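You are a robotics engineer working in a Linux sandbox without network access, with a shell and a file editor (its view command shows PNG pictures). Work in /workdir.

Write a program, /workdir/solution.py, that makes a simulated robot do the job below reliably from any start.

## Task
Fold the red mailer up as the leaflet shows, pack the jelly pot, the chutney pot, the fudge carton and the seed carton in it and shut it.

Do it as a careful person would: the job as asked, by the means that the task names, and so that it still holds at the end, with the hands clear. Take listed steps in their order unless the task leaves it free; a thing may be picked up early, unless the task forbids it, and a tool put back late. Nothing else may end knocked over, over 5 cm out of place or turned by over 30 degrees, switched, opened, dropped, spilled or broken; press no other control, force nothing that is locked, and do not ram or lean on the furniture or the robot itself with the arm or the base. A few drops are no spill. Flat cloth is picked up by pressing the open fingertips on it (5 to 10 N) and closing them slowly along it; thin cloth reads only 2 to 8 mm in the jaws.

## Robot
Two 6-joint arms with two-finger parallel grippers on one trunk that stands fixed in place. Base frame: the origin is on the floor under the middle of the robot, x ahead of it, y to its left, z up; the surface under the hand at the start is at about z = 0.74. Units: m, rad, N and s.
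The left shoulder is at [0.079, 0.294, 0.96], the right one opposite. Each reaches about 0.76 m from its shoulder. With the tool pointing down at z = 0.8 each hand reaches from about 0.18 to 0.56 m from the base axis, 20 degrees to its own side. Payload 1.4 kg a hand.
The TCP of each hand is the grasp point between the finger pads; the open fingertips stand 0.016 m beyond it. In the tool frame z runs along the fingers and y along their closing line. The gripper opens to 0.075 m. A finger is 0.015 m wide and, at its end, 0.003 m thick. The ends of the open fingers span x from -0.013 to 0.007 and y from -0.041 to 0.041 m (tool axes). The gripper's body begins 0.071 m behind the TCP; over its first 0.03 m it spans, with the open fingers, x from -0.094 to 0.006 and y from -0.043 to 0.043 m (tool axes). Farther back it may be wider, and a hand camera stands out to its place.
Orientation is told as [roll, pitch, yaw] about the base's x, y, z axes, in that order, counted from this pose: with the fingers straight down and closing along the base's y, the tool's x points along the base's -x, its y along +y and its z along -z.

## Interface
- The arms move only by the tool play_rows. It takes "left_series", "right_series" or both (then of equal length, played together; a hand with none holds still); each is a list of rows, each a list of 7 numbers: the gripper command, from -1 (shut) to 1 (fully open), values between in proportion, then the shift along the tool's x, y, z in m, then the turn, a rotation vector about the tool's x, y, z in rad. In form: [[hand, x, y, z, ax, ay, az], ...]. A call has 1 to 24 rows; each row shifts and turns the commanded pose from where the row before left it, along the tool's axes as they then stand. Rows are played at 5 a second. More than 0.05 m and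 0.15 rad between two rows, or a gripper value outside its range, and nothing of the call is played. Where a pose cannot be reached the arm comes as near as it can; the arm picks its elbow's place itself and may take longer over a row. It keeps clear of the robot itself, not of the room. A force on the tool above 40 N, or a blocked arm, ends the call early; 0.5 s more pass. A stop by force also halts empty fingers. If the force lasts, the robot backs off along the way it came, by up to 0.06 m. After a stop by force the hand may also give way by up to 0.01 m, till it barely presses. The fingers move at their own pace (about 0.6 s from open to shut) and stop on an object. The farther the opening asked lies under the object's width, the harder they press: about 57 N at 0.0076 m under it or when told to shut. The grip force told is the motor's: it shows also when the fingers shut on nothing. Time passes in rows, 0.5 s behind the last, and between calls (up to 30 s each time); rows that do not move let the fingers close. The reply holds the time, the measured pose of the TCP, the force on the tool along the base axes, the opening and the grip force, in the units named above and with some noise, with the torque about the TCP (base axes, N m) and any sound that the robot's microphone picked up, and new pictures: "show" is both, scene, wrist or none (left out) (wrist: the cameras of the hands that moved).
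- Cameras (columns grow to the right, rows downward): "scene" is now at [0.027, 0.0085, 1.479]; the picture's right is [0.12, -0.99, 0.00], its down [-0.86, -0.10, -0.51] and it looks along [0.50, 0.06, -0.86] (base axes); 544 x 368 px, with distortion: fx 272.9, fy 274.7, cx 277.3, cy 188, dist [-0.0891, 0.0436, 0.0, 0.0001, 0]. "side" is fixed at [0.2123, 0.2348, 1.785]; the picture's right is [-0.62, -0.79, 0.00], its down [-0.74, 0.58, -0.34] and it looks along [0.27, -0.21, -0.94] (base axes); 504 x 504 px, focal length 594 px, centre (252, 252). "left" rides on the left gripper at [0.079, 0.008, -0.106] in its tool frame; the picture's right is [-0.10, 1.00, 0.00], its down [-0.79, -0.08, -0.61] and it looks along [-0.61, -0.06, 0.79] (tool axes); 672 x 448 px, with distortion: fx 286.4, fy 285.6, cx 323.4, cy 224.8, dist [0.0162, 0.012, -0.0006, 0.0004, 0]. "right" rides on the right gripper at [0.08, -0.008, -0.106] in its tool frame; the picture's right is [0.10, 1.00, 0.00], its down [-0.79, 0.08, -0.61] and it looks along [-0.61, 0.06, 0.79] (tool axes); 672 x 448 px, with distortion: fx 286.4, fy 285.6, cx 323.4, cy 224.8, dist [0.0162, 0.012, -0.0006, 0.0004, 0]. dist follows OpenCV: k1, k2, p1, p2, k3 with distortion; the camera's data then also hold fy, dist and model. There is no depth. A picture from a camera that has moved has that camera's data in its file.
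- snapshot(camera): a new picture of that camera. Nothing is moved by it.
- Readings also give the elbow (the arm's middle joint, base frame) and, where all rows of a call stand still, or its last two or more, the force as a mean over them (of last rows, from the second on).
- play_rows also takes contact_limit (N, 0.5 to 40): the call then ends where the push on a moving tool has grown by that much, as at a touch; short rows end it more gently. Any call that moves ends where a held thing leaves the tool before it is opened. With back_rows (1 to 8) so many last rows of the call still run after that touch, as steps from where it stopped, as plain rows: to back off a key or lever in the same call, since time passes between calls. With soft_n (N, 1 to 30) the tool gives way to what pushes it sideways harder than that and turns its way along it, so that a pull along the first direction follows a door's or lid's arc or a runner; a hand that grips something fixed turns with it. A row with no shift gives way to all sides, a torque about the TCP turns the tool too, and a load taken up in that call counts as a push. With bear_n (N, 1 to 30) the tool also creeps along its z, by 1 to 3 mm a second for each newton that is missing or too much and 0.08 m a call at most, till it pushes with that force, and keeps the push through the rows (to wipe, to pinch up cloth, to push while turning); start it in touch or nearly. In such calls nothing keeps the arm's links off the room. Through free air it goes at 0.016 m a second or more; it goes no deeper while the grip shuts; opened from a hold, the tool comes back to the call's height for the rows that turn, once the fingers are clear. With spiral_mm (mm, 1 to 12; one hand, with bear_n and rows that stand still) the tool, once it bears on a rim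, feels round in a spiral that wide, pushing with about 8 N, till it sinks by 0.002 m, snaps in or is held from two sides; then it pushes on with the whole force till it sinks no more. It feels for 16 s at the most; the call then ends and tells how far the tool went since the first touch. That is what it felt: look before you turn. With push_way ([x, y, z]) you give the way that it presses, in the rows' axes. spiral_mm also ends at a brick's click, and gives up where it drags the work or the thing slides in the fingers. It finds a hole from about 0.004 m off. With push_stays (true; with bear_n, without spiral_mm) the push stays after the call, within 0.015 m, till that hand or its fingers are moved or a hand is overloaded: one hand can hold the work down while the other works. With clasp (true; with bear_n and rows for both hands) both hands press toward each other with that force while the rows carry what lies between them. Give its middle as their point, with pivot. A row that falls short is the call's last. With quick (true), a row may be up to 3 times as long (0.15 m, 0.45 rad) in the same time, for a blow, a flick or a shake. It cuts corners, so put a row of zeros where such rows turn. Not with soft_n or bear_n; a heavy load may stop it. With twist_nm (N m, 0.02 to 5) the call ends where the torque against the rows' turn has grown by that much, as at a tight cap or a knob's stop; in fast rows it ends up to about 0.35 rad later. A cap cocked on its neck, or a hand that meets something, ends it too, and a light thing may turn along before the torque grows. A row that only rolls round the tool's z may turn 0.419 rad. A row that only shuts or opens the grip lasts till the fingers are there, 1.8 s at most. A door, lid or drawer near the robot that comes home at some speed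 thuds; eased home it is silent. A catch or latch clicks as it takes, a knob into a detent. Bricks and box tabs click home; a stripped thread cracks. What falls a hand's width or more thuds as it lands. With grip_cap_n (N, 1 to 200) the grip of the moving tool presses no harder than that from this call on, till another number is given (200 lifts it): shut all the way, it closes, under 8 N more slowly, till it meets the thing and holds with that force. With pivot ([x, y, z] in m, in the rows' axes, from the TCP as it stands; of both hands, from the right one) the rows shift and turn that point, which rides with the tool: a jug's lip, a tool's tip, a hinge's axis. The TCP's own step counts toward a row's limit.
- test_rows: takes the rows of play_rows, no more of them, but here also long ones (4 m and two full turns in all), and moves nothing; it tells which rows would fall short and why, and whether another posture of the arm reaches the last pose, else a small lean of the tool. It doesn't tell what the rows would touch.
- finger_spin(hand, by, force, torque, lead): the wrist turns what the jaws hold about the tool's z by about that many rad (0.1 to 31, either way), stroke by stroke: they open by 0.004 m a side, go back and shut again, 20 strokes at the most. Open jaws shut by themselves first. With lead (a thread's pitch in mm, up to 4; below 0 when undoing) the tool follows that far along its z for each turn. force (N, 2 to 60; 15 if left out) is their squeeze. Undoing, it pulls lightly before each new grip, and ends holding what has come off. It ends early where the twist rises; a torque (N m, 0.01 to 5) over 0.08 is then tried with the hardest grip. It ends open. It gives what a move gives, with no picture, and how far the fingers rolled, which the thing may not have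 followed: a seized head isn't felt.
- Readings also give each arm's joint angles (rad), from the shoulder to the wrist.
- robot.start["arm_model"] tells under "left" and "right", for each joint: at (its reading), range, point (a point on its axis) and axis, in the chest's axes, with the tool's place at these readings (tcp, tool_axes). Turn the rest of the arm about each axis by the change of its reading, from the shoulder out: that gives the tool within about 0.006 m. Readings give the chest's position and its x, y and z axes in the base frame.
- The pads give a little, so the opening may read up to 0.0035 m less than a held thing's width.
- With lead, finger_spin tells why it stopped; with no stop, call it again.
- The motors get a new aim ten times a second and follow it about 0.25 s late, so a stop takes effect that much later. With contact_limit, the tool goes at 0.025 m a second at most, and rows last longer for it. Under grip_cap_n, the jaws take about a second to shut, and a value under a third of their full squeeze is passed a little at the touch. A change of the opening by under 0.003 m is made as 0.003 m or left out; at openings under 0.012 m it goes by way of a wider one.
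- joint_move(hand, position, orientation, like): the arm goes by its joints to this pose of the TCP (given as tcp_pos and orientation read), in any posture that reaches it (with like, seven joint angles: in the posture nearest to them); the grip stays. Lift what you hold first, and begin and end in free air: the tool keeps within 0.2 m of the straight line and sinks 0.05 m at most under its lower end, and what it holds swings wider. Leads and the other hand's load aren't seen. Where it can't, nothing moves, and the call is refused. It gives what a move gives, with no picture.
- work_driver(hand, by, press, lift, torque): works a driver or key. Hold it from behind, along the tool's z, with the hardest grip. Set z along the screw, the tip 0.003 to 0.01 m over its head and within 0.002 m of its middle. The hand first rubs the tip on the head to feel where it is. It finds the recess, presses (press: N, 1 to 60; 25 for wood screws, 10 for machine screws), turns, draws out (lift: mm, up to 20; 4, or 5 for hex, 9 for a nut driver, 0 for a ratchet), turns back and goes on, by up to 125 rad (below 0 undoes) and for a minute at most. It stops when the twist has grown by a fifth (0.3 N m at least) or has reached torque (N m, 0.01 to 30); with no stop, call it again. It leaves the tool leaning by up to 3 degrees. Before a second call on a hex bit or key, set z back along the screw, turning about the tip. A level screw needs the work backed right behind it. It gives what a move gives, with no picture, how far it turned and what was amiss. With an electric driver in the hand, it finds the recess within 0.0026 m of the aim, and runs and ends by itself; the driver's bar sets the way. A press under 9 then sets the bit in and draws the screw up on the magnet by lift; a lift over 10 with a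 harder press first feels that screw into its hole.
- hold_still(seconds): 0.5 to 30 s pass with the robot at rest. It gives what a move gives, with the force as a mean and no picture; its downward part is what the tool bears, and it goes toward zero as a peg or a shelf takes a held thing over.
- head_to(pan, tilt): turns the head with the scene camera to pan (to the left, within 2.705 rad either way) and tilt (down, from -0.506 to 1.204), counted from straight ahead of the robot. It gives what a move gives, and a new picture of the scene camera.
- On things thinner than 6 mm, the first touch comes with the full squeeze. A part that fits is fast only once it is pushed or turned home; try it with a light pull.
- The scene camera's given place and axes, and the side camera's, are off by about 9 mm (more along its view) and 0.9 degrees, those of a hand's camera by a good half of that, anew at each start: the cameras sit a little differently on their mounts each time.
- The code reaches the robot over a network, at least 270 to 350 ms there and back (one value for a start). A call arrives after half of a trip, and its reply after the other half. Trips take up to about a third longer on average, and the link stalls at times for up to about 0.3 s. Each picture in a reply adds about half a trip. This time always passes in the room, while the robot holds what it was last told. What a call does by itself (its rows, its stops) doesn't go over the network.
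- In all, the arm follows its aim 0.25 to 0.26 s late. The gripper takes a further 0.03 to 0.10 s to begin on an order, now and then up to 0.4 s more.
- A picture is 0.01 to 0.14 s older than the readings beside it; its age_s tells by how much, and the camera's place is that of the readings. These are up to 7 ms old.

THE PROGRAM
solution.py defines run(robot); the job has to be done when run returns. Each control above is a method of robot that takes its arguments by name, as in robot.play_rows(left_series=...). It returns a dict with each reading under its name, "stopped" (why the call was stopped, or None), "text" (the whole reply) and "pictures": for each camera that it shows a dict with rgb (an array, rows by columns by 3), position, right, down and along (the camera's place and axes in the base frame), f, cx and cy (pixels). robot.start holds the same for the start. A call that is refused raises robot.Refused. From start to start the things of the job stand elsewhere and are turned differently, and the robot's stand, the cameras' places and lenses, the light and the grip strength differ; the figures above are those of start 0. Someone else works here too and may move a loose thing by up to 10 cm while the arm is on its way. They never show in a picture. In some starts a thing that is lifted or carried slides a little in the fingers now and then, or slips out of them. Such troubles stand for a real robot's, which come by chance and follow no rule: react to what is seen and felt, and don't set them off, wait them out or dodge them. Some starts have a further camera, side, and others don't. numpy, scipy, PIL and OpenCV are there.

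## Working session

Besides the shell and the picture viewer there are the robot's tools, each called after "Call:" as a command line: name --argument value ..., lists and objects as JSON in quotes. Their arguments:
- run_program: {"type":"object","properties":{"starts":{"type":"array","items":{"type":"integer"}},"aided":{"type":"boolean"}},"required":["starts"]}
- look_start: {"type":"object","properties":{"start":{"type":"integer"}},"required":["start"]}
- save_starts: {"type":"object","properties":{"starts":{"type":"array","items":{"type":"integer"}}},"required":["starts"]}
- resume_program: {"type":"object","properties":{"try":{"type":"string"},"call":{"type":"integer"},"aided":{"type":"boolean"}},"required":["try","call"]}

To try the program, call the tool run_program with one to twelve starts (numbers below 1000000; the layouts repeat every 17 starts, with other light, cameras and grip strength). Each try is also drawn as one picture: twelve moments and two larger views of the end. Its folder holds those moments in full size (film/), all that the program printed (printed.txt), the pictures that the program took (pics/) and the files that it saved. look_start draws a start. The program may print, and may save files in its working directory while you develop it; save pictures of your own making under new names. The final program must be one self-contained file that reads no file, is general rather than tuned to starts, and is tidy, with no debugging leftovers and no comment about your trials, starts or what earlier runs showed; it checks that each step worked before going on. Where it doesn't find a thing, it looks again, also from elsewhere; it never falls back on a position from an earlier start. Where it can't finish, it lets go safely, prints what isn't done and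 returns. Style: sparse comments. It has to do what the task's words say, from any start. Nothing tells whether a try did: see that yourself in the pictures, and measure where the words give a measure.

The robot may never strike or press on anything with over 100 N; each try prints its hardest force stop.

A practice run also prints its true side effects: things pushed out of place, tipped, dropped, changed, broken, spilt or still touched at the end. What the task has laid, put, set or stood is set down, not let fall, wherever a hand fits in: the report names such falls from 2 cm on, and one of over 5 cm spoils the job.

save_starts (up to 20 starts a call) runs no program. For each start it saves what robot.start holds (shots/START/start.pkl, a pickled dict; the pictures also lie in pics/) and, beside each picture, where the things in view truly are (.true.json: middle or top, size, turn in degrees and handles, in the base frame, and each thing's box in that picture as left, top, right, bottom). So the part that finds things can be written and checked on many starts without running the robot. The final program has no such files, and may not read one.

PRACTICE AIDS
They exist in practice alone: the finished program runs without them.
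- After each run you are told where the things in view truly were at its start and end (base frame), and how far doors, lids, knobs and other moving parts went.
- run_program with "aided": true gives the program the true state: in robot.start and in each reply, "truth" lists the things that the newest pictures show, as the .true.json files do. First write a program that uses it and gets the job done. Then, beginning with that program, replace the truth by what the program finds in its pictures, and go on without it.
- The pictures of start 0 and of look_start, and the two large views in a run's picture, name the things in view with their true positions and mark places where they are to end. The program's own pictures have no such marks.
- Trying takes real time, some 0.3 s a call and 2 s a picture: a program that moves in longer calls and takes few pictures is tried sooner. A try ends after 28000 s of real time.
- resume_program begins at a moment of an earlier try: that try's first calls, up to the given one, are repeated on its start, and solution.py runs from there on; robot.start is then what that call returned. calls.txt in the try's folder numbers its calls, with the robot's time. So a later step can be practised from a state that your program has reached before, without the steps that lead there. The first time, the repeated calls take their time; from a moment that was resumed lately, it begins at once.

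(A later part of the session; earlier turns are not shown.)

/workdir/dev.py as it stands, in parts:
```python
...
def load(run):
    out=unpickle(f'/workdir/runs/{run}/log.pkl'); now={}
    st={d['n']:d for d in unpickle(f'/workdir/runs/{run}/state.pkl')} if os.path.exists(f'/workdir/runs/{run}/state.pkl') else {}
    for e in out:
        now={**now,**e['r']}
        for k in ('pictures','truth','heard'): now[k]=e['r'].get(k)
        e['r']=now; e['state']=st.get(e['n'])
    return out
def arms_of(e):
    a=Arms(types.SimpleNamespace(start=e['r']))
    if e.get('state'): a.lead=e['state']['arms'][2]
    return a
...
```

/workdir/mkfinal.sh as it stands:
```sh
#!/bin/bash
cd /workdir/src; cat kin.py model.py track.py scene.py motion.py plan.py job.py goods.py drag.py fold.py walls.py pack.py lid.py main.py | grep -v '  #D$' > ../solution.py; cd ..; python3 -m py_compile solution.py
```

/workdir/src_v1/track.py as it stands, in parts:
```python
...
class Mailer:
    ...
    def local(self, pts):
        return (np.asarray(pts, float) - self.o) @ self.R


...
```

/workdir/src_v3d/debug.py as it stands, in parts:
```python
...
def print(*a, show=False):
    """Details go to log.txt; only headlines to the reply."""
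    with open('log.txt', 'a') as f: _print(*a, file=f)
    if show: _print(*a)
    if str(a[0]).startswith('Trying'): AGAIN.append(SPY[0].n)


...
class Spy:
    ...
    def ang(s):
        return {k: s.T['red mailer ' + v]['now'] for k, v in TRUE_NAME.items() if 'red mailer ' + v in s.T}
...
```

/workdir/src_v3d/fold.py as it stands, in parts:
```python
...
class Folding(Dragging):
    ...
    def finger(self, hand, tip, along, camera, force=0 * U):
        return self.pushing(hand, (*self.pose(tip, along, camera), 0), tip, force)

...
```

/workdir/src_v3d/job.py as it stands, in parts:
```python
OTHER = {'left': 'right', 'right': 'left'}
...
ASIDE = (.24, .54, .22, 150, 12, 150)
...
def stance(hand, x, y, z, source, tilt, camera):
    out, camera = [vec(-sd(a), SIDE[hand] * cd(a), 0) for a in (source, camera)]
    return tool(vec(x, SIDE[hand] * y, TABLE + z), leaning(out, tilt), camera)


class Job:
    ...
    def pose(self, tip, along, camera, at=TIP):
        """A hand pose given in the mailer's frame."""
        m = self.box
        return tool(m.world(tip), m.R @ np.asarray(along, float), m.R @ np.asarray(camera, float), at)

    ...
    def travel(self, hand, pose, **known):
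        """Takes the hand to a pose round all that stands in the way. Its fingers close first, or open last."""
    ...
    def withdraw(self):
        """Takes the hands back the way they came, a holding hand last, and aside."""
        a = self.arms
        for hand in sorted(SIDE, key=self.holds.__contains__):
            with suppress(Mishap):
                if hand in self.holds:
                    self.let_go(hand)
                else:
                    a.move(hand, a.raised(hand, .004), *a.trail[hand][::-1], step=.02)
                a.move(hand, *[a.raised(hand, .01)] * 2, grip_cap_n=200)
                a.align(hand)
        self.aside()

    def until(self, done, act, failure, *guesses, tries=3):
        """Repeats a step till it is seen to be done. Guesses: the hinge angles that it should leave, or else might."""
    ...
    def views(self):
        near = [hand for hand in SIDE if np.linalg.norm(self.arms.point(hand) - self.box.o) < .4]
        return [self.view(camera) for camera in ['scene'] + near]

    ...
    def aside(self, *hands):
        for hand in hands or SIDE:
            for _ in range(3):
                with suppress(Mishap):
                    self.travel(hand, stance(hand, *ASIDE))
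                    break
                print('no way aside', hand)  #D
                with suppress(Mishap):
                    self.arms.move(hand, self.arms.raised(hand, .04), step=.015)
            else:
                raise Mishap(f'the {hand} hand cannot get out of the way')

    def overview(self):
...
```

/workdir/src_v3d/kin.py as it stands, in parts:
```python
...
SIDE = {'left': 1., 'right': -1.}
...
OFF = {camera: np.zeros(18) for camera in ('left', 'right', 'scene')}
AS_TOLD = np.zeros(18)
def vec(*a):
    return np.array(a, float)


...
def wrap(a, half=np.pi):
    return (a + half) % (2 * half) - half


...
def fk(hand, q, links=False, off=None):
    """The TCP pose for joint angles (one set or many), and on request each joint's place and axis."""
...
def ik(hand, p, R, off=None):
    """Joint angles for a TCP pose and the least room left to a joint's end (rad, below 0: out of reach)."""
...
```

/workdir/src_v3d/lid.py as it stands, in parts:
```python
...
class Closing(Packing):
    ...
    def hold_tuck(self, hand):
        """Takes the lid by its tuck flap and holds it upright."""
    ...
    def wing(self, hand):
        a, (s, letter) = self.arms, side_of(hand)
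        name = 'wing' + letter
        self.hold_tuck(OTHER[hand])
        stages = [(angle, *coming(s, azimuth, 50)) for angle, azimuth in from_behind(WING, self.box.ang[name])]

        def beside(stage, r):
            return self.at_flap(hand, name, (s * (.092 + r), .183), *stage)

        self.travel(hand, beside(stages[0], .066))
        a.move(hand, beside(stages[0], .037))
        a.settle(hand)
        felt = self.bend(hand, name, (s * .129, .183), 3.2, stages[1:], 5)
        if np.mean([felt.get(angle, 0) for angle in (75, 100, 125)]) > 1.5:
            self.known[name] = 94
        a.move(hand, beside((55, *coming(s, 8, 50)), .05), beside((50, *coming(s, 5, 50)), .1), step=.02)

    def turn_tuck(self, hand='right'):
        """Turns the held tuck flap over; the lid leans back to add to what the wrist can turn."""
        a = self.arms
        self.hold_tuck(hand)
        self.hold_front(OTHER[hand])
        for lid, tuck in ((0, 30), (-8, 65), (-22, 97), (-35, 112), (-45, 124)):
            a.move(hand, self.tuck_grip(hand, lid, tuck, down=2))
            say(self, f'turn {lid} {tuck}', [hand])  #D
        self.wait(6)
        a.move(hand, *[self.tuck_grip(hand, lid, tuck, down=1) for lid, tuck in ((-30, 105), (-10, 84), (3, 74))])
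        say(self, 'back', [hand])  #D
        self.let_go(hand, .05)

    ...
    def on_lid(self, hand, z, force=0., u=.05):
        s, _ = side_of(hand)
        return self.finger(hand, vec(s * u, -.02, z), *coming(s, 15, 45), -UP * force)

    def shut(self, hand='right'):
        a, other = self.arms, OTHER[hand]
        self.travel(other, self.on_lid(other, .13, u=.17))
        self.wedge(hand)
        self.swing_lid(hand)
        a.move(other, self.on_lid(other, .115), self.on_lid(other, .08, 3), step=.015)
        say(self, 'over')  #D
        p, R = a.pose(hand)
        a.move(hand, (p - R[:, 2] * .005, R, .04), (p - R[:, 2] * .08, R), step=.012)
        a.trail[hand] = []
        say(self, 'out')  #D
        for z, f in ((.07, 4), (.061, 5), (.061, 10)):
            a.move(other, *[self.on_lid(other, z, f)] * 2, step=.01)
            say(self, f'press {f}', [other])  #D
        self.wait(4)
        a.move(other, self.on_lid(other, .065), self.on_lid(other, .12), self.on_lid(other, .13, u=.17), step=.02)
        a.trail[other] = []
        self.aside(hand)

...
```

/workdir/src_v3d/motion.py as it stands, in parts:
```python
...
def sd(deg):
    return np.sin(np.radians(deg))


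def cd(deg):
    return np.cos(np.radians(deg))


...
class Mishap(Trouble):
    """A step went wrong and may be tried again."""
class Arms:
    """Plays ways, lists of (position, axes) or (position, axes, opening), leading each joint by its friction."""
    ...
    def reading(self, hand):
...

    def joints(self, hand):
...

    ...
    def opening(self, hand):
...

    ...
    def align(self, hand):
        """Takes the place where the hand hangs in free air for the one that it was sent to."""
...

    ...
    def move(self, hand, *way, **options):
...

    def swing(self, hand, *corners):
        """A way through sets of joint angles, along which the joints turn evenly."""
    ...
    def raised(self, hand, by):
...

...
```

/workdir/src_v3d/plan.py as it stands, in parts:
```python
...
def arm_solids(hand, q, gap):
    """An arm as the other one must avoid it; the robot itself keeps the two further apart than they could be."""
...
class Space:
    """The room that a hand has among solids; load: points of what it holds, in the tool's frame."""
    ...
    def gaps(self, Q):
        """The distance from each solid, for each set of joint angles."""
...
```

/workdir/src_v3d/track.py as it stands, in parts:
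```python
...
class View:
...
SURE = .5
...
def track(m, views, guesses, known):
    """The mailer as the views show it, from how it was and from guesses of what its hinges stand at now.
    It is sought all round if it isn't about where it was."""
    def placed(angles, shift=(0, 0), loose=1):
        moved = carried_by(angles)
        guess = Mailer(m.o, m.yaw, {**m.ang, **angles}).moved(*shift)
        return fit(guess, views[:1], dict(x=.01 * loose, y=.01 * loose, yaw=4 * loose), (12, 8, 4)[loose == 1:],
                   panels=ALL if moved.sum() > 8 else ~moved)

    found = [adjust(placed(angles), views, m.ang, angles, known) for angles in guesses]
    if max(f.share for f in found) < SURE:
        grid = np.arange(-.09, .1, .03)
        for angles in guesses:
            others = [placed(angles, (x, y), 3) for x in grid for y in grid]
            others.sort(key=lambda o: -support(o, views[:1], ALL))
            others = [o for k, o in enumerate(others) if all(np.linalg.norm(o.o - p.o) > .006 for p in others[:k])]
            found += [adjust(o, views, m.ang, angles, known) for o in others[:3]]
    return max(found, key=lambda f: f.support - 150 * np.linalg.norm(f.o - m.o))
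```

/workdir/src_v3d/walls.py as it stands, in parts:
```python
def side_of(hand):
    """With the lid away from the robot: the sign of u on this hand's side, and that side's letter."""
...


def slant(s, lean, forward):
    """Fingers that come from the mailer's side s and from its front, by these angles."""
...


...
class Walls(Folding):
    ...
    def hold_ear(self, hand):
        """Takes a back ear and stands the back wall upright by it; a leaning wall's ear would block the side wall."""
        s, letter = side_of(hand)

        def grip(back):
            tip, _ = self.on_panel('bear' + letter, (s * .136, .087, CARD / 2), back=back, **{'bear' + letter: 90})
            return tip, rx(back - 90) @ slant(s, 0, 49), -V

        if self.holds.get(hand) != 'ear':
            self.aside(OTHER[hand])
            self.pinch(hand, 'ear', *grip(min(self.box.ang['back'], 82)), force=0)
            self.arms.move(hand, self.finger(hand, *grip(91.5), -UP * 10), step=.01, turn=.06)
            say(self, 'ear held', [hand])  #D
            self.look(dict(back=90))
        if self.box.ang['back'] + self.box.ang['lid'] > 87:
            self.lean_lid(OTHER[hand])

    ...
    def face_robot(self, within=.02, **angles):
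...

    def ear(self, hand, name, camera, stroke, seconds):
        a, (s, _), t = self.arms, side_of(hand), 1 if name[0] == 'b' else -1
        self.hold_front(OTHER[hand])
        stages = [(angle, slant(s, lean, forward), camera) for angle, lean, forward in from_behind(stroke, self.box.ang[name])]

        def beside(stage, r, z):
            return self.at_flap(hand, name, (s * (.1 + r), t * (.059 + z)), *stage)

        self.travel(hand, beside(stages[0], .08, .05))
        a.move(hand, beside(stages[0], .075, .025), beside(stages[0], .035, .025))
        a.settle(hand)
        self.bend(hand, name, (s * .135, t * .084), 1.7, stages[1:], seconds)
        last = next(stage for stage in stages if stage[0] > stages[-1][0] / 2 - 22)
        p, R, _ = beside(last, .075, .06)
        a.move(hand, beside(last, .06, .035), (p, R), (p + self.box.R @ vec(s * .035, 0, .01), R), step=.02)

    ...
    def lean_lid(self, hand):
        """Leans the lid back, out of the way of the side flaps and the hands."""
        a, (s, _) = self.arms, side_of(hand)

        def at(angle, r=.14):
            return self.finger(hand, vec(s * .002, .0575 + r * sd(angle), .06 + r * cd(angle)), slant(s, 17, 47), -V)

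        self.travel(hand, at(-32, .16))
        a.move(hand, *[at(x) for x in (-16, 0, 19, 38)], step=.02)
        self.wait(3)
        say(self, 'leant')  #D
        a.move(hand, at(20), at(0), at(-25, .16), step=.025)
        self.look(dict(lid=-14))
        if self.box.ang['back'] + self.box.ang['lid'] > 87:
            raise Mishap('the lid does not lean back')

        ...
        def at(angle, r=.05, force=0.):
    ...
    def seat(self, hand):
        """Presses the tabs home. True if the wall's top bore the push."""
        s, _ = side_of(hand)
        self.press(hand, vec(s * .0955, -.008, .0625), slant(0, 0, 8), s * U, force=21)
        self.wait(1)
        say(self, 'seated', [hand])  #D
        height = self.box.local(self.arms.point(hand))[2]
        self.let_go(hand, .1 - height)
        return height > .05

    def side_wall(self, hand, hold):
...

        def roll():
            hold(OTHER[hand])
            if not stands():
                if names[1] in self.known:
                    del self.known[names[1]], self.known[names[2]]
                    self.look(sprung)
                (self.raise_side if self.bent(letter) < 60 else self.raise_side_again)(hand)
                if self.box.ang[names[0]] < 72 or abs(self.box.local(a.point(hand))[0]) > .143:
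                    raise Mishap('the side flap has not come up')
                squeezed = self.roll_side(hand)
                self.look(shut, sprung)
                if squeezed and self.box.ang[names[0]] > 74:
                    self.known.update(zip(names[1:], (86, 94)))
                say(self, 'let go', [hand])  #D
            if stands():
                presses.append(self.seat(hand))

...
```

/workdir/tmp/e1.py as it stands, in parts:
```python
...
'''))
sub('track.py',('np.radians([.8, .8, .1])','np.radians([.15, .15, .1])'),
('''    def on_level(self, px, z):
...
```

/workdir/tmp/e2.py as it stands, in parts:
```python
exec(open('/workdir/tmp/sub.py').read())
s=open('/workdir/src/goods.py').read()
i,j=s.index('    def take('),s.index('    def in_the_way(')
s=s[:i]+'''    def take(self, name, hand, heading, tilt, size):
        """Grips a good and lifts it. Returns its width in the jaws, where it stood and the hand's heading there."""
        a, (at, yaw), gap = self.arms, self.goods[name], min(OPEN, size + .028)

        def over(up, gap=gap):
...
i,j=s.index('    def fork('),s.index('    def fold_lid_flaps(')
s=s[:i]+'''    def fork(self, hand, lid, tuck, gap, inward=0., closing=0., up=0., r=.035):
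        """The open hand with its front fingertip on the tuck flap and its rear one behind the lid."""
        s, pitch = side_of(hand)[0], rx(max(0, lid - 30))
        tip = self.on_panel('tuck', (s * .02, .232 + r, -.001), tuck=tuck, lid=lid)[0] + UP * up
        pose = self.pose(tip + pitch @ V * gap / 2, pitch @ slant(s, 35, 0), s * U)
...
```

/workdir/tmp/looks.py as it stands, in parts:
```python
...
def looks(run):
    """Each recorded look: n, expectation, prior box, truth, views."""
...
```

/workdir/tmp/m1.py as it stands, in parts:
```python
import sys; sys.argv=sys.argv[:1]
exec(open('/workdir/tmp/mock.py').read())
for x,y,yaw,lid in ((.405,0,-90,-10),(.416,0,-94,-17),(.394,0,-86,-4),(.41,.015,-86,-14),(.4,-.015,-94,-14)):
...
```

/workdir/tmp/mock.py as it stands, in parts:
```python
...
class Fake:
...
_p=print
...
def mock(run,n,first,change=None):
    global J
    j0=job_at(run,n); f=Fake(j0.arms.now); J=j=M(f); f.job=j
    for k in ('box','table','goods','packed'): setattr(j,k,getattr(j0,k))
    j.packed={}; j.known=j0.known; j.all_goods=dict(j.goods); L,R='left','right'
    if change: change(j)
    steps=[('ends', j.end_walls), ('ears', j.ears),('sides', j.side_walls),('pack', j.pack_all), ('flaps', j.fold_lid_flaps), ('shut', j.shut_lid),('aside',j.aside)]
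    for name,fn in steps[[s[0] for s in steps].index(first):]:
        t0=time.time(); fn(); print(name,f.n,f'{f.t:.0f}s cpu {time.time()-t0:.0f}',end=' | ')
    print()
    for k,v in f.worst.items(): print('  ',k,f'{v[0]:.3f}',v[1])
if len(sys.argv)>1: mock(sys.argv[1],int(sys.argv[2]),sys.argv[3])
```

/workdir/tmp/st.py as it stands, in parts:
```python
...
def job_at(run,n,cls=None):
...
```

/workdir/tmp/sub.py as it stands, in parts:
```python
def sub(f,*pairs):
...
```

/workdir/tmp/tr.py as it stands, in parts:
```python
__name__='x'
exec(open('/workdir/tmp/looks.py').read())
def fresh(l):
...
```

```bash
cd /workdir && grep -H " leant " runs/06[0-7]_start*/log.txt | sed 's/runs.//; s/.log.txt//; s/  */ /g' | cut -c1-190; grep -A1 " ear held " runs/067_start*/log.txt | sed 's/runs.//; s/.log.txt//; s/  */ /g' | cut -c1-150 | grep -v "^--"
```

```text
063_start16: >>#449 ['the left forearm leant on something, up to 16 N']
063_start16: >>#450 ['the left forearm leant on something, up to 16 N']
063_start16: >>#451 ['the left forearm leant on something, up to 15 N']
063_start16: >>#503 ['the right forearm leant on something, up to 17 N']
063_start16: >>#504 ['the right forearm leant on something, up to 16 N']
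063_start16: >>#505 ['the right forearm leant on something, up to 16 N']
063_start16:#517 leant r[ 43 117 124] F[-0.4 0. -0.4] g0 | M[ 2 8 29] y1 t28 | back=89 tuck=-0 innerL=97
063_start16:#528 leant r[ 43 119 124] F[ 0.5 -2.4 1.3] g0 | M[ 1 9 31] y1 t30 | 
063_start16:#539 leant r[ 44 117 126] F[-0.4 0.3 -0.6] g0 | M[ 0 9 30] y1 t29 | 
063_start7: >>#438 ['the left forearm leant on something, up to 10 N']
064_start9:#234 leant r[ 43 116 122] F[-0.3 0.1 0.3] g0 | M[ 0 9 29] y1 t28 | topR=93
064_start9:#244 leant r[ 44 114 123] F[-1.3 2.6 -1.8] g0 | M[ 6 16 23] y7 t22 | 
064_start9:#253 leant r[ 43 115 125] F[-0.7 1.6 -1. ] g0 | M[ 0 7 30] y1 t29 | 
065_start0:#457 leant l[-42 111 130] F[-0.1 -0.5 1.2] g0 r[99 24 29] F[-0.3 1.1 -9.3] g2 | M[-17 45 2] y-23 t0 | lid=4 bearR=66
065_start0:#464 leant l[-42 112 132] F[ 0.6 0.8 -0.1] g0 r[115 27 29] F[-0.7 0.8 -9.3] g2 | M[-14 44 2] y-23 t0 | bearR=44 wingR=-3
065_start1:#466 leant l[-36 107 128] F[-0.7 0.7 1. ] g0 r[100 24 27] F[-0.1 -0.4 -7.1] g2 | M[0 1 1] y-0 t0 | lid=-34
065_start14:#417 leant l[-35 105 131] F[-0.1 3.1 -1.3] g0 r[99 23 27] F[ 0.3 -1.5 -6.2] g2 | M[0 0 1] y-1 t0 | back=91 lid=-34
065_start16:#434 leant l[-35 105 130] F[-0.2 2.8 -0.7] g0 r[98 23 27] F[ 0.2 0.7 -8.3] g2 | M[-2 2 1] y1 t0 | back=91 lid=-34
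065_start4:#497 leant l[-34 106 131] F[ 0.4 3.5 -1.4] g0 r[102 22 27] F[ 0.3 -0.8 -6.4] g2 | M[3 1 1] y-1 t0 | lid=-30
065_start5:#418 leant l[-37 104 130] F[ 0.3 3.6 -1.8] g0 r[101 19 29] F[-0. 0.9 -8.5] g2 | M[-1 0 1] y-0 t0 | back=91 lid=-35
065_start6:#430 leant l[-34 106 133] F[ 0.6 4. -1.9] g0 r[99 20 27] F[ 0.5 -1.3 -5. ] g2 | M[-1 1 1] y-0 t0 | back=91 lid=-34
065_start7: >>#433 ['the left forearm leant on something, up to 12 N']
065_start7:#456 leant l[-40 113 127] F[-1.6 -3.6 4. ] g0 r[100 26 26] F[-0.2 0.4 -8.5] g2 | M[-16 47 2] y-24 t0 | lid=5 bearR=66
065_start7:#463 leant l[-39 114 129] F[-0.1 0.3 0.6] g0 r[115 28 26] F[-0.6 0.5 -9.3] g2 | M[-14 45 2] y-24 t0 | lid=2 bearR=43 wingR=-4
066_start0:#417 leant l[ -1 136 167] F[-0.2 1.2 0.1] g0 r[99 19 27] F[ 0.6 -0.1 -8.5] g2 | M[-1 -2 2] y0 t0 | lid=-37 tuck=-2 fearR=102
066_start10:#407 leant l[ 2 138 169] F[-0.8 0.4 0.5] g0 r[100 20 26] F[ 0.7 -1.3 -7.1] g2 | M[ 1 -1 2] y1 t0 | lid=-36
066_start12:#389 leant l[ 2 137 171] F[ 0.2 1.7 -1. ] g0 r[99 23 25] F[ 0.6 -1.1 -7.4] g2 | M[ 1 -4 2] y1 t0 | lid=-35 tuck=-2
066_start13:#431 leant l[ 0 137 173] F[-1. 0.2 0.8] g0 r[99 23 26] F[ 0. 0.5 -9. ] g2 | M[-1 -1 2] y0 t0 | lid=-35 tuck=-2
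066_start15:#402 leant l[ 4 134 169] F[ 0.6 2.5 -1.4] g0 r[100 18 26] F[ 0.7 -1.4 -7.7] g2 | M[ 1 -2 2] y0 t0 | lid=-38 tuck=-2
066_start2:#408 leant l[ 2 135 170] F[-0.4 1.3 -0.1] g0 r[100 22 26] F[ 0.4 -2.2 -5.9] g2 | M[ 1 -2 1] y-0 t0 | lid=-34 tuck=-2
066_start3:#425 leant l[ 5 139 173] F[ 0.9 4. -3.3] g0 r[103 17 26] F[ 0.3 -0.5 -9.6] g2 | M[ 1 -1 1] y-1 t0 | lid=-37 tuck=-2
066_start8:#399 leant l[ 3 138 169] F[-0.3 1.5 -0.5] g0 r[101 18 26] F[ 1. -2.3 -6.1] g2 | M[ 2 -3 1] y-1 t0 | lid=-32
067_start17:#441 leant l[ 1 133 167] F[-0.7 0.8 0.9] g0 r[101 20 28] F[ 0.8 0.9 -9.2] g2 | M[ 2 -3 4] y1 t2 | lid=-39 fearR=102
067_start20:#429 leant l[ 3 136 164] F[-0.7 0.9 0.5] g0 r[101 22 26] F[ 0.6 -2. -7.5] g2 | M[0 1 2] y0 t0 | lid=-39
067_start21:#435 leant l[ -5 140 170] F[0.1 0.6 0.2] g0 r[101 18 27] F[ -0.3 1.8 -11.8] g2 | M[-13 74 2] y-39 t1 | lid=-4 bearR=52
067_start24:#450 leant l[ -4 141 173] F[0.2 0. 0.2] g0 r[101 21 27] F[ 0. 0.3 -9.9] g2 | M[-13 75 2] y-39 t0 | lid=-4 bearR=52
067_start25:#411 leant l[ -1 135 167] F[-1.2 0.4 1.5] g0 r[99 13 26] F[ 1.4 -1. -7.3] g2 | M[ 1 -6 4] y-0 t2 | front=90 lid=-40
067_start28:#442 leant l[ 4 139 171] F[ 1.2 4.6 -3.8] g0 r[98 22 27] F[ 0.7 -3. -5.3] g2 | M[-1 0 2] y1 t0 | lid=-38 tuck=-2
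067_start29:#407 leant l[ 0 138 173] F[-1.2 -0.8 1.4] g0 r[102 20 25] F[ 0.7 -1.6 -7.2] g2 | M[ 6 -7 2] y1 t1 | front=89 lid=-36 tuck=-2
067_start30:#420 leant l[ 3 137 172] F[-0.4 1.2 -0.3] g0 r[98 20 28] F[ 0.3 0.7 -9.5] g2 | M[-1 -3 3] y2 t1 | lid=-37 fearR=100
067_start31:#417 leant l[ 0 137 170] F[ 0.8 2.6 -1.7] g0 r[100 21 28] F[ 0.2 0.9 -10.5] g2 | M[0 3 1] y0 t0 | lid=-38
067_start33:#425 leant l[ 5 135 173] F[-0.7 1.4 -0.3] g0 r[99 22 25] F[ 1. -1.8 -6.4] g2 | M[0 1 2] y1 t0 | lid=-35 tuck=-2
067_start17:#435 ear held r[96 20 29] F[ 0.4 1.3 -9.3] g2 | M[-3 -4 4] y2 t2 | back=88 fearR=101 bearR=91
067_start17- look#437 d[-2 1] y-0.4 sh0.64 0s 
067_start20:#423 ear held r[101 21 26] F[ 0.4 -1.8 -7.6] g2 | M[0 2 2] y-1 t0 | back=91
067_start20- look#425 d[-0 -1] y-0.3 sh0.69 0s 
067_start21:#429 ear held r[99 21 27] F[ -0.1 1.2 -10.9] g2 | M[-1 0 2] y0 t0 | back=91 bearR=90
067_start21- look#431 d[1 2] y0.3 sh0.69 0s 
067_start24:#444 ear held r[100 20 27] F[ 0.3 -0.3 -9. ] g2 | M[ 0 -1 2] y0 t0 | back=91
067_start24- look#446 d[0 0] y-0.3 sh0.75 0s 
067_start25:#405 ear held r[94 19 27] F[ 1.4 -0.9 -7.2] g2 | M[-3 -5 4] y3 t2 | back=89 fearR=104 bearR=92
067_start25- look#407 d[-0 4] y0.2 sh0.69 0s 
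067_start28:#436 ear held r[103 21 28] F[ 0.5 -3. -5.2] g2 | M[3 0 2] y0 t0 | back=91
067_start28- look#438 d[1 -1] y-0.6 sh0.73 0s 
067_start29:#401 ear held r[100 21 27] F[ 0.9 -2.4 -6.1] g2 | M[ 4 -6 4] y1 t2 | back=89 fearR=102 bearR=92
067_start29- look#403 d[-5 3] y-0.6 sh0.65 0s 
067_start30:#414 ear held r[100 20 28] F[ 0.1 0.5 -9.4] g2 | M[ 0 -2 3] y1 t1 | back=90 bearR=91
067_start30- look#416 d[1 1] y-0.9 sh0.75 0s 
067_start31:#411 ear held r[99 20 29] F[ 0.3 0.8 -10.1] g2 | M[-1 0 2] y1 t0 | back=92
067_start31- look#413 d[0 -2] y-0.4 sh0.76 0s 
067_start31:#451 ear held r[98 21 28] F[ 0.5 -0.3 -9.7] g2 | M[-2 1 2] y-1 t0 | back=88
067_start31- look#453 d[-1 0] y0.1 sh0.69 0s 
067_start33:#419 ear held r[97 20 25] F[ 1. -1.9 -6.3] g2 | M[-2 0 2] y0 t0 | back=90
067_start33- look#421 d[0 -1] y-0.9 sh0.73 0s 
```

```bash
cd /workdir && grep -H "would meet" runs/0[4-6]*_start*/log.txt | sed 's/runs.//; s/.log.txt//; s/  */ /g; s/hand out of reach, approached as far as the arm can//' | cut -c1-170
```

```text
063_start5: >>#490 ["left : row 23 (row 23: the arm would meet the robot's body; short by 0.015 m and 0.017 rad)"]
066_start2: >>#511 ['right : row 3 (row 3: the arm would meet the other arm; short by 0.003 m and 0.017 rad)']
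067_start33: >>#521 ['right : row 1 (row 1: the arm would meet the other arm; short by 0.006 m and 0.017 rad)']
067_start33: >>#524 ['left : row 2 (row 2: the arm would meet the other arm; short by 0.024 m and 0.07 rad)']
067_start33: >>#525 ['left : row 1 (row 1: the arm would meet the other arm; short by 0.019 m and 0.017 rad)']
067_start33: >>#526 ['left : row 1 (row 1: the arm would meet the other arm; short by 0.02 m and 0.017 rad)']
067_start33: >>#527 ['left : row 1 (row 1: the arm would meet the other arm; short by 0.02 m and 0.017 rad)']
```

```bash
cd /workdir && cat > tmp/self.py <<'EOF'
exec(open('/workdir/tmp/st.py').read())
def told(e,h):
    a=arms_of(e); return ik(h,*a.reading(h),off=AS_TOLD)[0], a.opening(h)
def pair(e):
    for o in OFF.values(): o[:]=0
    (ql,gl),(qr,gr)=told(e,'left'),told(e,'right')
    out=[]
    for h,q,g,o,qo,go in (('left',ql,gl,'right',qr,gr),('right',qr,gr,'left',ql,gl)):
        G=Space(h,g,arm_solids(o,qo,go)).gaps(q[None])[0]; out.append((round(G.min()*1e3),int(G.argmin())))
    Ll,Lr=fk('left',ql,True),fk('right',qr,True)
    P=lambda L:np.array([L[2][3][0],L[2][4][0],L[0]-L[1][:,2]*.11-L[1][:,0]*.044,L[0]-L[1][:,2]*.075-L[1][:,0]*.044,L[0]+L[1]@vec(.08,0,-.11)])
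    D=np.linalg.norm(P(Ll)[:,None]-P(Lr),axis=2)
    return out,round(D.min()*1e3),np.unravel_index(D.argmin(),D.shape)
if __name__=='__main__':
    for run,ns in (('067_start33',(519,520,521,522,523,524,525,526,527)),('066_start2',(509,510,511,512))):
        L=load(run)
        for e in L:
            if e['n'] in ns:
                print(run,e['n'],e['call'],pair(e),np.array(e['r']['left_tcp_pos']),np.array(e['r']['right_tcp_pos']))
    import glob
    for run in sorted(glob.glob('/workdir/runs/067*')):
        L=load(run.split('/')[-1]); R=[(pair(e),e['n']) for e in L if e['call']=='play_rows']
        R.sort(key=lambda r:min(r[0][0]))
        print(run[-7:],[(min(r[0][0]),r[0][1],r[1]) for r in R[:6]])
EOF
python3 tmp/self.py
```

```text
067_start33 519 snapshot ([(23, 4), (22, 10)], 140, (np.int64(1), np.int64(2))) [0.386 0.096 0.784] [ 0.408 -0.086  0.867]
067_start33 520 play_rows ([(16, 4), (15, 4)], 137, (np.int64(1), np.int64(2))) [0.386 0.096 0.784] [ 0.408 -0.084  0.845]
067_start33 521 play_rows ([(16, 4), (15, 4)], 137, (np.int64(1), np.int64(2))) [0.386 0.096 0.784] [ 0.408 -0.084  0.845]
067_start33 522 play_rows ([(21, 4), (21, 4)], 141, (np.int64(1), np.int64(2))) [0.386 0.096 0.784] [ 0.407 -0.089  0.859]
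067_start33 523 play_rows ([(22, 4), (22, 4)], 140, (np.int64(1), np.int64(2))) [0.386 0.096 0.784] [ 0.405 -0.089  0.865]
067_start33 524 play_rows ([(17, 4), (16, 4)], 136, (np.int64(1), np.int64(2))) [0.394 0.093 0.795] [ 0.405 -0.088  0.865]
067_start33 525 play_rows ([(16, 4), (15, 4)], 135, (np.int64(1), np.int64(2))) [0.395 0.092 0.795] [ 0.405 -0.088  0.865]
067_start33 526 play_rows ([(16, 4), (15, 4)], 135, (np.int64(1), np.int64(2))) [0.396 0.092 0.796] [ 0.406 -0.088  0.866]
067_start33 527 play_rows ([(16, 4), (15, 4)], 135, (np.int64(1), np.int64(2))) [0.396 0.092 0.796] [ 0.406 -0.088  0.866]
066_start2 509 play_rows ([(24, 4), (24, 4)], 147, (np.int64(2), np.int64(3))) [0.448 0.12  0.787] [ 0.436 -0.069  0.812]
066_start2 510 hold_still ([(24, 4), (24, 4)], 147, (np.int64(2), np.int64(3))) [0.448 0.12  0.787] [ 0.436 -0.069  0.812]
066_start2 511 play_rows ([(25, 4), (25, 4)], 147, (np.int64(2), np.int64(3))) [0.448 0.12  0.787] [ 0.437 -0.07   0.816]
066_start2 512 play_rows ([(27, 4), (27, 4)], 151, (np.int64(2), np.int64(3))) [0.448 0.12  0.787] [ 0.434 -0.074  0.846]
start17 [((-4, 4), 134, 352), ((-4, 4), 133, 353), ((-2, 4), 140, 334), ((-1, 1), 156, 667), ((-1, 4), 140, 397), ((0, 1), 157, 668)]
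start20 [((-14, 4), 129, 385), ((-14, 4), 122, 403), ((-13, 4), 123, 402), ((-12, 4), 131, 384), ((-11, 4), 131, 322), ((-11, 4), 123, 341)]
start21 [((-12, 4), 130, 391), ((-11, 4), 131, 390), ((-9, 4), 125, 410), ((-8, 4), 126, 409), ((-6, 4), 136, 328), ((-4, 4), 139, 327)]
start24 [((-12, 4), 131, 343), ((-8, 4), 135, 342), ((-8, 4), 127, 360), ((-8, 4), 127, 361), ((-5, 4), 136, 406), ((-5, 4), 128, 426)]
start25 [((-14, 4), 126, 385), ((-14, 4), 126, 386), ((-8, 4), 133, 368), ((-6, 3), 138, 304), ((-6, 3), 135, 305), ((-6, 4), 136, 367)]
start28 [((1, 4), 138, 417), ((2, 4), 143, 398), ((2, 4), 138, 416), ((4, 4), 144, 335), ((4, 4), 146, 397), ((5, 3), 163, 725)]
start29 [((-6, 3), 138, 298), ((-6, 4), 136, 361), ((-6, 4), 136, 362), ((-6, 4), 129, 381), ((-6, 4), 128, 382), ((-3, 3), 140, 297)]
start30 [((-11, 4), 132, 376), ((-10, 4), 128, 395), ((-9, 4), 128, 394), ((-8, 4), 135, 375), ((-4, 4), 139, 374), ((-2, 4), 142, 313)]
start31 [((-5, 4), 135, 330), ((-5, 4), 135, 331), ((-3, 4), 140, 313), ((0, 1), 140, 374), ((0, 4), 143, 312), ((0, 4), 143, 329)]
start33 [((-19, 4), 124, 316), ((-18, 4), 125, 315), ((-16, 4), 120, 335), ((-16, 4), 119, 336), ((-14, 4), 128, 314), ((-12, 4), 121, 399)]
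```

```bash
cd /workdir && cat > tmp/self2.py <<'EOF'
exec(open('/workdir/tmp/st.py').read())
import glob
def pts(h,p,R):
    q=ik(h,p,R,off=AS_TOLD)[0]; p,R,L=fk(h,q,True,off=AS_TOLD)
    e,j4,j5=L[2][0],L[3][0],L[4][0]
    T=lambda *a:p+R@vec(*a)
    return dict(fore=np.linspace(e,j4,8),j4=j4[None],mid=((j4+j5)/2)[None],j5=j5[None],motor=T(-.044,0,-.12)[None],body=T(-.044,0,-.075)[None],bodyL=T(-.044,.04,-.075)[None],bodyR=T(-.044,-.04,-.075)[None],far=T(-.09,0,-.075)[None],near=T(0,0,-.075)[None],fing=T(-.01,0,-.03)[None],cam=T(.08,0,-.11)[None],tip=T(0,0,.01)[None])
def table(e,cmd):
    a=arms_of(e); P=[pts(h,*(e['state']['arms'][1][h] if cmd and e['state'] else a.reading(h))) for h in SIDE]
    N=list(P[0]); D=np.array([[np.linalg.norm(P[0][i][:,None]-P[1][j],axis=2).min() for j in N] for i in N]); return N,np.minimum(D,D.T)*1e3
allD=[]
for run in sorted(glob.glob('/workdir/runs/06[67]*')):
    run=run.split('/')[-1]
    for e in load(run):
        if e['call']=='play_rows' and not (run=='067_start33' and e['n']>=519) and not (run=='066_start2' and 508<=e['n']<=511): N,D=table(e,0); allD.append(D)
M=np.min(allD,0)
np.set_printoptions(precision=0,linewidth=200)
print(N); print(M)
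for run,n in (('067_start33',521),('067_start33',526),('066_start2',511)):
    e=[e for e in load(run) if e['n']==n][0]; D=table(e,0)[1]-M
    k=np.dstack(np.unravel_index(np.argsort(np.where(np.triu(np.ones(D.shape))>0,D,999).ravel())[:6],D.shape))[0]
    print(run,n,[(N[i],N[j],round(D[i,j]),round(M[i,j])) for i,j in k])
EOF
python3 tmp/self2.py
```

```text
['fore', 'j4', 'mid', 'j5', 'motor', 'body', 'bodyL', 'bodyR', 'far', 'near', 'fing', 'cam', 'tip']
[[173. 173. 164. 155. 161. 173. 147. 145. 142. 147. 149. 124. 152.]
 [173. 173. 164. 155. 161. 173. 147. 145. 142. 147. 149. 124. 152.]
 [164. 164. 161. 151. 147. 156. 131. 125. 115. 138. 134. 122. 128.]
 [155. 155. 151. 146. 140. 136. 122. 112.  94. 131. 123. 114. 109.]
 [161. 161. 147. 140. 139. 129. 100.  99.  84. 139. 106. 121.  87.]
 [173. 173. 156. 136. 129. 115.  93.  97.  75. 127.  99. 122.  68.]
 [147. 147. 131. 122. 100.  93.  97.  71.  51.  97.  67.  94.  43.]
 [145. 145. 125. 112.  99.  97.  71.  98.  53. 104.  61. 134.  38.]
 [142. 142. 115.  94.  84.  75.  51.  53.  34.  95.  91. 101.  98.]
 [147. 147. 138. 131. 139. 127.  97. 104.  95. 126.  99. 152.  62.]
 [149. 149. 134. 123. 106.  99.  67.  61.  91.  99.  70. 143.  43.]
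 [124. 124. 122. 114. 121. 122.  94. 134. 101. 152. 143. 159. 119.]
 [152. 152. 128. 109.  87.  68.  43.  38.  98.  62.  43. 119.  24.]]
067_start33 521 [('mid', 'j5', -7, 151), ('fore', 'mid', -7, 164), ('j4', 'mid', -7, 164), ('j5', 'motor', -5, 140), ('mid', 'mid', -4, 161), ('j4', 'j4', -4, 173)]
067_start33 526 [('mid', 'j5', -6, 151), ('j5', 'motor', -6, 140), ('j4', 'mid', -5, 164), ('fore', 'mid', -5, 164), ('j4', 'j5', -3, 155), ('fore', 'j5', -3, 155)]
066_start2 511 [('fore', 'fore', -1, 173), ('fore', 'j4', -1, 173), ('j4', 'j4', -1, 173), ('mid', 'mid', -1, 161), ('j5', 'j5', 2, 146), ('j4', 'mid', 3, 164)]
```

```bash
cd /workdir && cat > tmp/self3.py <<'EOF'
src=open('/workdir/tmp/self2.py').read(); exec(src[:src.index('allD=[]')])
import re
for run in sorted(glob.glob('/workdir/runs/067*')):
    log=open(run+'/log.txt').read(); run=run.split('/')[-1]; tags={int(n):t for n,t in re.findall(r'^#(\d+) (\S+)',log,re.M)}; best={}
    for e in load(run):
        if e['call']=='play_rows':
            for cmd in (0,1):
                N,D=table(e,cmd); t=tags[min(tags,key=lambda n:abs(n-e['n']))]
                if D[2,2]<178 and D[2,2]<best.get(t,(999,))[0]: best[t]=(round(D[2,2]),round(D[1,1]),e['n'],cmd)
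    print(run[4:],best)
EOF
python3 tmp/self3.py
```

```text
start17 {'press': (164, 175, 536, 0), 'seated': (168, 181, 543, 0)}
start20 {'let': (174, 187, 522, 0), 'press': (160, 166, 527, 1), 'seated': (169, 185, 534, 0)}
start21 {}
start24 {}
start25 {'press': (167, 182, 509, 0), 'seated': (174, 189, 517, 1)}
start28 {'press': (175, 187, 541, 0)}
start29 {'press': (164, 177, 503, 0), 'seated': (166, 183, 510, 0)}
start30 {'press': (166, 179, 518, 0), 'seated': (165, 181, 525, 0)}
start31 {'press': (174, 186, 541, 0)}
start33 {'let': (147, 161, 526, 1)}
```

```bash
cd /workdir && cat > tmp/e3.py <<'EOF'
exec(open('/workdir/tmp/sub.py').read())
sub('track.py',
('''    def placed(angles, shift=(0, 0), loose=1):
''','''    def placed(angles, shift=(), loose=1):
'''),
('''    if max(f.share for f in found) < SURE:
        grid = np.arange(-.09, .1, .03)
        for angles in guesses:
            others = [placed(angles, (x, y), 3) for x in grid for y in grid]
''','''    grid = np.arange(-.09, .1, .03)
    for turns, enough in (((0,), SURE), ((-40, -20, 20, 40), .35)):
        for angles in guesses if max(f.share for f in found) < enough else ():
            others = [placed(angles, (x, y, turn), 3) for x in grid for y in grid for turn in turns]
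'''))
sub('job.py',
('''        for hand in hands or SIDE:
            for _ in range(3):
                with suppress(Mishap):
                    self.travel(hand, stance(hand, *ASIDE))
                    break
                print('no way aside', hand)  #D
                with suppress(Mishap):
                    self.arms.move(hand, self.arms.raised(hand, .04), step=.015)
            else:
                raise Mishap(f'the {hand} hand cannot get out of the way')
''','''        left = list(hands or SIDE)
        for hand in left * 3:
            if hand in left:
                try:
                    self.travel(hand, stance(hand, *ASIDE))
                    left.remove(hand)
                except Mishap:
                    print('no way aside', hand)  #D
                    with suppress(Mishap):
                        self.arms.move(hand, self.arms.raised(hand, .04), step=.015)
        if left:
            raise Mishap(f'the {left[0]} hand cannot get out of the way')
'''),
('''                a.align(hand)
        self.aside()
''','''                a.align(hand)
        with suppress(Mishap):
            self.aside()
'''))
sub('walls.py',
('vec(s * .0955, -.008, .0625), slant(0, 0, 8)','vec(s * .0945, -.008, .0625), slant(s, 7, 8)'),
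('''            return self.finger(hand, vec(s * .002, .0575 + r * sd(angle), .06 + r * cd(angle)), slant(s, 17, 47), -V)

        self.travel(hand, at(-32, .16))
        a.move(hand, *[at(x) for x in (-16, 0, 19, 38)], step=.02)
''','''            return self.finger(hand, vec(-s * .05, .0575 + r * sd(angle), .06 + r * cd(angle)), slant(s, 40, 42), -V)

        self.travel(hand, at(-27, .16))
        a.move(hand, *[at(x) for x in (-14, 0, 19, 38)], step=.02)
'''),
('at(20), at(0), at(-25, .16)','at(20), at(0), at(-15, .16)'),
('''        """Leans the lid back, out of the way of the side flaps and the hands."""
''','''        """Leans the lid back, out of the way of the side flaps. It pushes near the held ear, or the mailer would swing."""
'''),
('''    def ear(self, hand, name, camera, stroke, seconds):
        a, (s, _), t = self.arms, side_of(hand), 1 if name[0] == 'b' else -1
''','''    def keep_in_place(self):
        if not self.holds:
            self.face_robot(.03)

    def ear(self, hand, name, camera, stroke, seconds):
        a, (s, _), t = self.arms, side_of(hand), 1 if name[0] == 'b' else -1
        self.keep_in_place()
'''),
('''        def roll():
''','''        def roll():
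            self.keep_in_place()
'''))
sub('lid.py',
('''        self.hold_tuck(OTHER[hand])
''','''        self.keep_in_place()
        self.hold_tuck(OTHER[hand])
'''),
('''        self.hold_tuck(hand)
        self.hold_front''','''        self.keep_in_place()
        self.hold_tuck(hand)
        self.hold_front'''),
('''        self.travel(other, self.on_lid(other, .13, u=.17))
''','''        self.keep_in_place()
        self.travel(other, self.on_lid(other, .13, u=.17))
'''))
EOF
python3 tmp/e3.py; cat > tmp/t.py <<'EOF'
import sys; sys.argv=sys.argv[:1]
src=open('/workdir/tmp/looks.py').read(); exec(src[:src.index('if __name__')])
for run,ns in (('067_start21',(439,448)),('067_start24',(454,463))):
    for l in looks(run):
        if l.n in ns:
            V_=views(l); t0=time.time(); known=l.job['known']
            g=[l.free,*l.others]
            m=track(l.prior,V_,g,known); T=l.truth
            print(run,l.n,len(g),np.round(T.local(m.o)*1e3),round(wrap(m.yaw-T.yaw,180),1),round(m.share,2),f'{time.time()-t0:.0f}s',{k:round(m.ang[k]-T.ang[k]) for k in m.ang if abs(m.ang[k]-T.ang[k])>8})
EOF
python3 tmp/t.py
```

```text
067_start21 439 1 [ 56. -44.   0.] 39.4 0.15 6s {'bearR': 40}
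067_start21 448 3 [-1.  1.  0.] 0.2 0.77 23s {'bearR': 21}
067_start24 454 1 [-2.  0.  0.] 0.1 0.54 6s {'bearR': 40}
067_start24 463 3 [-2.  2.  0.] 0.5 0.64 23s {'bearR': 21}
```

```bash
cd /workdir && cat > tmp/t.py <<'EOF'
import sys; sys.argv=sys.argv[:1]
exec(open('/workdir/tmp/mock.py').read())
src=open('/workdir/tmp/self2.py').read(); exec(src[src.index('def pts'):src.index('def table')])
_pr=Fake.play_rows
def pr(s,**kw):
    r=_pr(s,**kw); st=[f.name for f in traceback.extract_stack()]
    if 'lean_lid' in st or 'seat' in st:
        a=Arms(types.SimpleNamespace(start=r)); P=[pts(h,*a.reading(h)) for h in SIDE]; N=list(P[0])
        D=np.array([[np.linalg.norm(P[0][i][:,None]-P[1][j],axis=2).min() for j in N] for i in N])*1e3
        _p([x for x in st if x in('lean_lid','seat')],'mid',D[2,2].round(),'cam',D[11].min().round(),'min',D.min().round(),'room',[round(ik(h,*a.pose(h))[1],2) for h in SIDE], round(Space('left',0,arm_solids('right',a.joints('right'),.002)).gaps(a.joints('left')[None]).min()*1e3))
    return r
Fake.play_rows=pr
def ch(j): j.box.ang['lid']=8
class M(M):
    def side_walls(s): s.side_wall('left',s.hold_ear); s.side_wall('right',s.hold_side); raise SystemExit
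try: mock('067_start33',406,'sides',ch)
finally:
    for k,v in J.robot.worst.items(): print('  ',k,f'{v[0]:.3f}',v[1])
EOF
W=1 python3 tmp/t.py
```

```text
Trying again: the right hand finds no free way
   at roll:257 hold_ear:65 pinch:34 approach:116 travel:55
['lean_lid'] mid 314.0 cam 163.0 min 137.0 room [np.float64(1.13), np.float64(0.72)] 76
['lean_lid'] mid 234.0 cam 97.0 min 52.0 room [np.float64(1.07), np.float64(0.72)] 8
['lean_lid'] mid 278.0 cam 86.0 min 86.0 room [np.float64(0.86), np.float64(0.72)] 20
['lean_lid'] mid 251.0 cam 102.0 min 69.0 room [np.float64(1.12), np.float64(0.72)] 25
['seat', 'seat'] mid 225.0 cam 247.0 min 92.0 room [np.float64(0.74), np.float64(0.72)] 34
['seat', 'seat'] mid 212.0 cam 239.0 min 73.0 room [np.float64(0.83), np.float64(0.72)] 32
['seat', 'seat'] mid 221.0 cam 247.0 min 84.0 room [np.float64(0.82), np.float64(0.72)] 39
['seat', 'seat'] mid 215.0 cam 243.0 min 76.0 room [np.float64(0.83), np.float64(0.72)] 37
['seat', 'seat'] mid 208.0 cam 240.0 min 68.0 room [np.float64(0.89), np.float64(0.72)] 37
['seat', 'seat'] mid 230.0 cam 253.0 min 99.0 room [np.float64(0.74), np.float64(0.72)] 40
['seat', 'seat'] mid 234.0 cam 255.0 min 103.0 room [np.float64(0.75), np.float64(0.72)] 44
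['seat', 'seat'] mid 219.0 cam 245.0 min 81.0 room [np.float64(0.84), np.float64(0.72)] 39
['seat', 'seat'] mid 211.0 cam 242.0 min 71.0 room [np.float64(0.89), np.float64(0.72)] 40
['seat', 'seat'] mid 233.0 cam 256.0 min 101.0 room [np.float64(0.74), np.float64(0.72)] 45
['seat', 'seat'] mid 185.0 cam 176.0 min 95.0 room [np.float64(1.03), np.float64(0.82)] 35
['seat', 'seat'] mid 175.0 cam 161.0 min 77.0 room [np.float64(1.03), np.float64(0.91)] 35
['seat', 'seat'] mid 179.0 cam 168.0 min 83.0 room [np.float64(1.03), np.float64(0.91)] 36
['seat', 'seat'] mid 175.0 cam 161.0 min 77.0 room [np.float64(1.03), np.float64(0.91)] 35
['seat', 'seat'] mid 171.0 cam 154.0 min 69.0 room [np.float64(1.03), np.float64(0.97)] 35
['seat', 'seat'] mid 188.0 cam 178.0 min 99.0 room [np.float64(1.03), np.float64(0.81)] 36
['seat', 'seat'] mid 190.0 cam 183.0 min 100.0 room [np.float64(1.03), np.float64(0.83)] 38
['seat', 'seat'] mid 177.0 cam 165.0 min 79.0 room [np.float64(1.03), np.float64(0.92)] 34
['seat', 'seat'] mid 171.0 cam 154.0 min 69.0 room [np.float64(1.03), np.float64(0.97)] 36
['seat', 'seat'] mid 188.0 cam 179.0 min 100.0 room [np.float64(1.03), np.float64(0.82)] 37
   ('body tuck', 'left', 'hold_ear/lean_lid/pr') -0.002 
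   ('body topL', 'left', 'roll_side/roll_side/pr') 0.001 
   ('body front', 'left', 'roll_side/roll_side/pr') -0.002 
   ('body innerL', 'left', 'roll_side/roll_side/pr') -0.002 
   ('body fearL', 'left', 'roll_side/roll_side/pr') -0.002 
   ('body front', 'left', 'roll_side/let_go/pr') -0.002 
   ('body fearR', 'right', 'travel/let_go/pr') 0.003 
   ('body innerR', 'right', 'roll_side/roll_side/pr') -0.002 
   ('body topR', 'right', 'roll_side/roll_side/pr') -0.002 
   ('body fearR', 'right', 'roll_side/roll_side/pr') -0.002 
   ('body innerR', 'right', 'roll_side/let_go/pr') -0.005 
   ('body fearR', 'right', 'roll_side/let_go/pr') -0.002 
```

```bash
cd /workdir && cat > tmp/t.py <<'EOF'
src=open('/workdir/tmp/self2.py').read(); exec(src[:src.index('np.set_print')])
np.save('/workdir/tmp/M.npy',M)
j=job_at('067_start33',421); a=j.arms; Pr=pts('right',*a.reading('right')); s=-1; res=[]
for lean in (30,40,48):
  for fw in (30,36,42):
    for c in (0,.4,.8):
      for r in (.14,.15):
        worst=999; room=9
        for ang,rr in ((-27,.16),(-14,r),(0,r),(19,r),(38,r)):
            p=j.pose(vec(.05,.0575+rr*sd(ang),.06+rr*cd(ang)),slant(s,lean,fw),-V+s*U*c)
            q,ro=ik('left',*p); room=min(room,ro); P=pts('left',*fk('left',q,off=AS_TOLD))
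            D=np.array([[np.linalg.norm(P[i][:,None]-Pr[k],axis=2).min() for k in N] for i in N])*1e3-M
            if D.min()<worst: worst=D.min(); w=(ang,*[N[i] for i in np.unravel_index(D.argmin(),D.shape)])
        print(lean,fw,c,r,round(worst),w,round(room,2))
EOF
python3 tmp/t.py
```

```text
30 30 0 0.14 -40 (-14, 'tip', 'far') 0.34
30 30 0 0.15 -40 (-27, 'tip', 'far') 0.22
30 30 0.4 0.14 -40 (-14, 'tip', 'far') 0.24
30 30 0.4 0.15 -39 (-27, 'tip', 'far') 0.07
30 30 0.8 0.14 -40 (-14, 'tip', 'far') 0.22
30 30 0.8 0.15 -39 (-27, 'tip', 'far') 0.05
30 36 0 0.14 -40 (-14, 'tip', 'far') 0.58
30 36 0 0.15 -40 (-27, 'tip', 'far') 0.49
30 36 0.4 0.14 -40 (-14, 'tip', 'far') 0.5
30 36 0.4 0.15 -39 (-27, 'tip', 'far') 0.4
30 36 0.8 0.14 -40 (-14, 'tip', 'far') 0.48
30 36 0.8 0.15 -39 (-27, 'tip', 'far') 0.39
30 42 0 0.14 -40 (-14, 'tip', 'far') 0.75
30 42 0 0.15 -40 (-27, 'tip', 'far') 0.69
30 42 0.4 0.14 -40 (-14, 'tip', 'far') 0.68
30 42 0.4 0.15 -39 (-27, 'tip', 'far') 0.61
30 42 0.8 0.14 -40 (-14, 'tip', 'far') 0.67
30 42 0.8 0.15 -39 (-27, 'tip', 'far') 0.6
40 30 0 0.14 -41 (-27, 'tip', 'far') 0.51
40 30 0 0.15 -41 (-27, 'tip', 'far') 0.42
40 30 0.4 0.14 -40 (-27, 'tip', 'far') 0.45
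40 30 0.4 0.15 -40 (-27, 'tip', 'far') 0.35
40 30 0.8 0.14 -40 (-14, 'tip', 'far') 0.44
40 30 0.8 0.15 -40 (-27, 'tip', 'far') 0.34
40 36 0 0.14 -41 (-27, 'tip', 'far') 0.69
40 36 0 0.15 -41 (-27, 'tip', 'far') 0.62
40 36 0.4 0.14 -40 (-14, 'tip', 'far') 0.64
40 36 0.4 0.15 -40 (-27, 'tip', 'far') 0.56
40 36 0.8 0.14 -40 (-14, 'tip', 'far') 0.63
40 36 0.8 0.15 -40 (-27, 'tip', 'far') 0.55
40 42 0 0.14 -41 (-27, 'tip', 'far') 0.85
40 42 0 0.15 -41 (-27, 'tip', 'far') 0.79
40 42 0.4 0.14 -40 (-14, 'tip', 'far') 0.79
40 42 0.4 0.15 -40 (-27, 'tip', 'far') 0.73
40 42 0.8 0.14 -40 (-14, 'tip', 'far') 0.78
40 42 0.8 0.15 -40 (-27, 'tip', 'far') 0.72
48 30 0 0.14 -41 (-27, 'tip', 'far') 0.59
48 30 0 0.15 -41 (-27, 'tip', 'far') 0.51
48 30 0.4 0.14 -41 (-27, 'tip', 'far') 0.55
48 30 0.4 0.15 -41 (-27, 'tip', 'far') 0.46
48 30 0.8 0.14 -41 (-27, 'tip', 'far') 0.54
48 30 0.8 0.15 -41 (-27, 'tip', 'far') 0.46
48 36 0 0.14 -41 (-27, 'tip', 'far') 0.75
48 36 0 0.15 -41 (-27, 'tip', 'far') 0.68
48 36 0.4 0.14 -41 (-27, 'tip', 'far') 0.71
48 36 0.4 0.15 -41 (-27, 'tip', 'far') 0.64
48 36 0.8 0.14 -41 (-27, 'tip', 'far') 0.7
48 36 0.8 0.15 -41 (-27, 'tip', 'far') 0.64
48 42 0 0.14 -41 (-27, 'tip', 'far') 0.89
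48 42 0 0.15 -41 (-27, 'tip', 'far') 0.83
48 42 0.4 0.14 -41 (-27, 'tip', 'far') 0.85
48 42 0.4 0.15 -41 (-27, 'tip', 'far') 0.79
48 42 0.8 0.14 -40 (-27, 'tip', 'far') 0.84
48 42 0.8 0.15 -40 (-27, 'tip', 'far') 0.78
```

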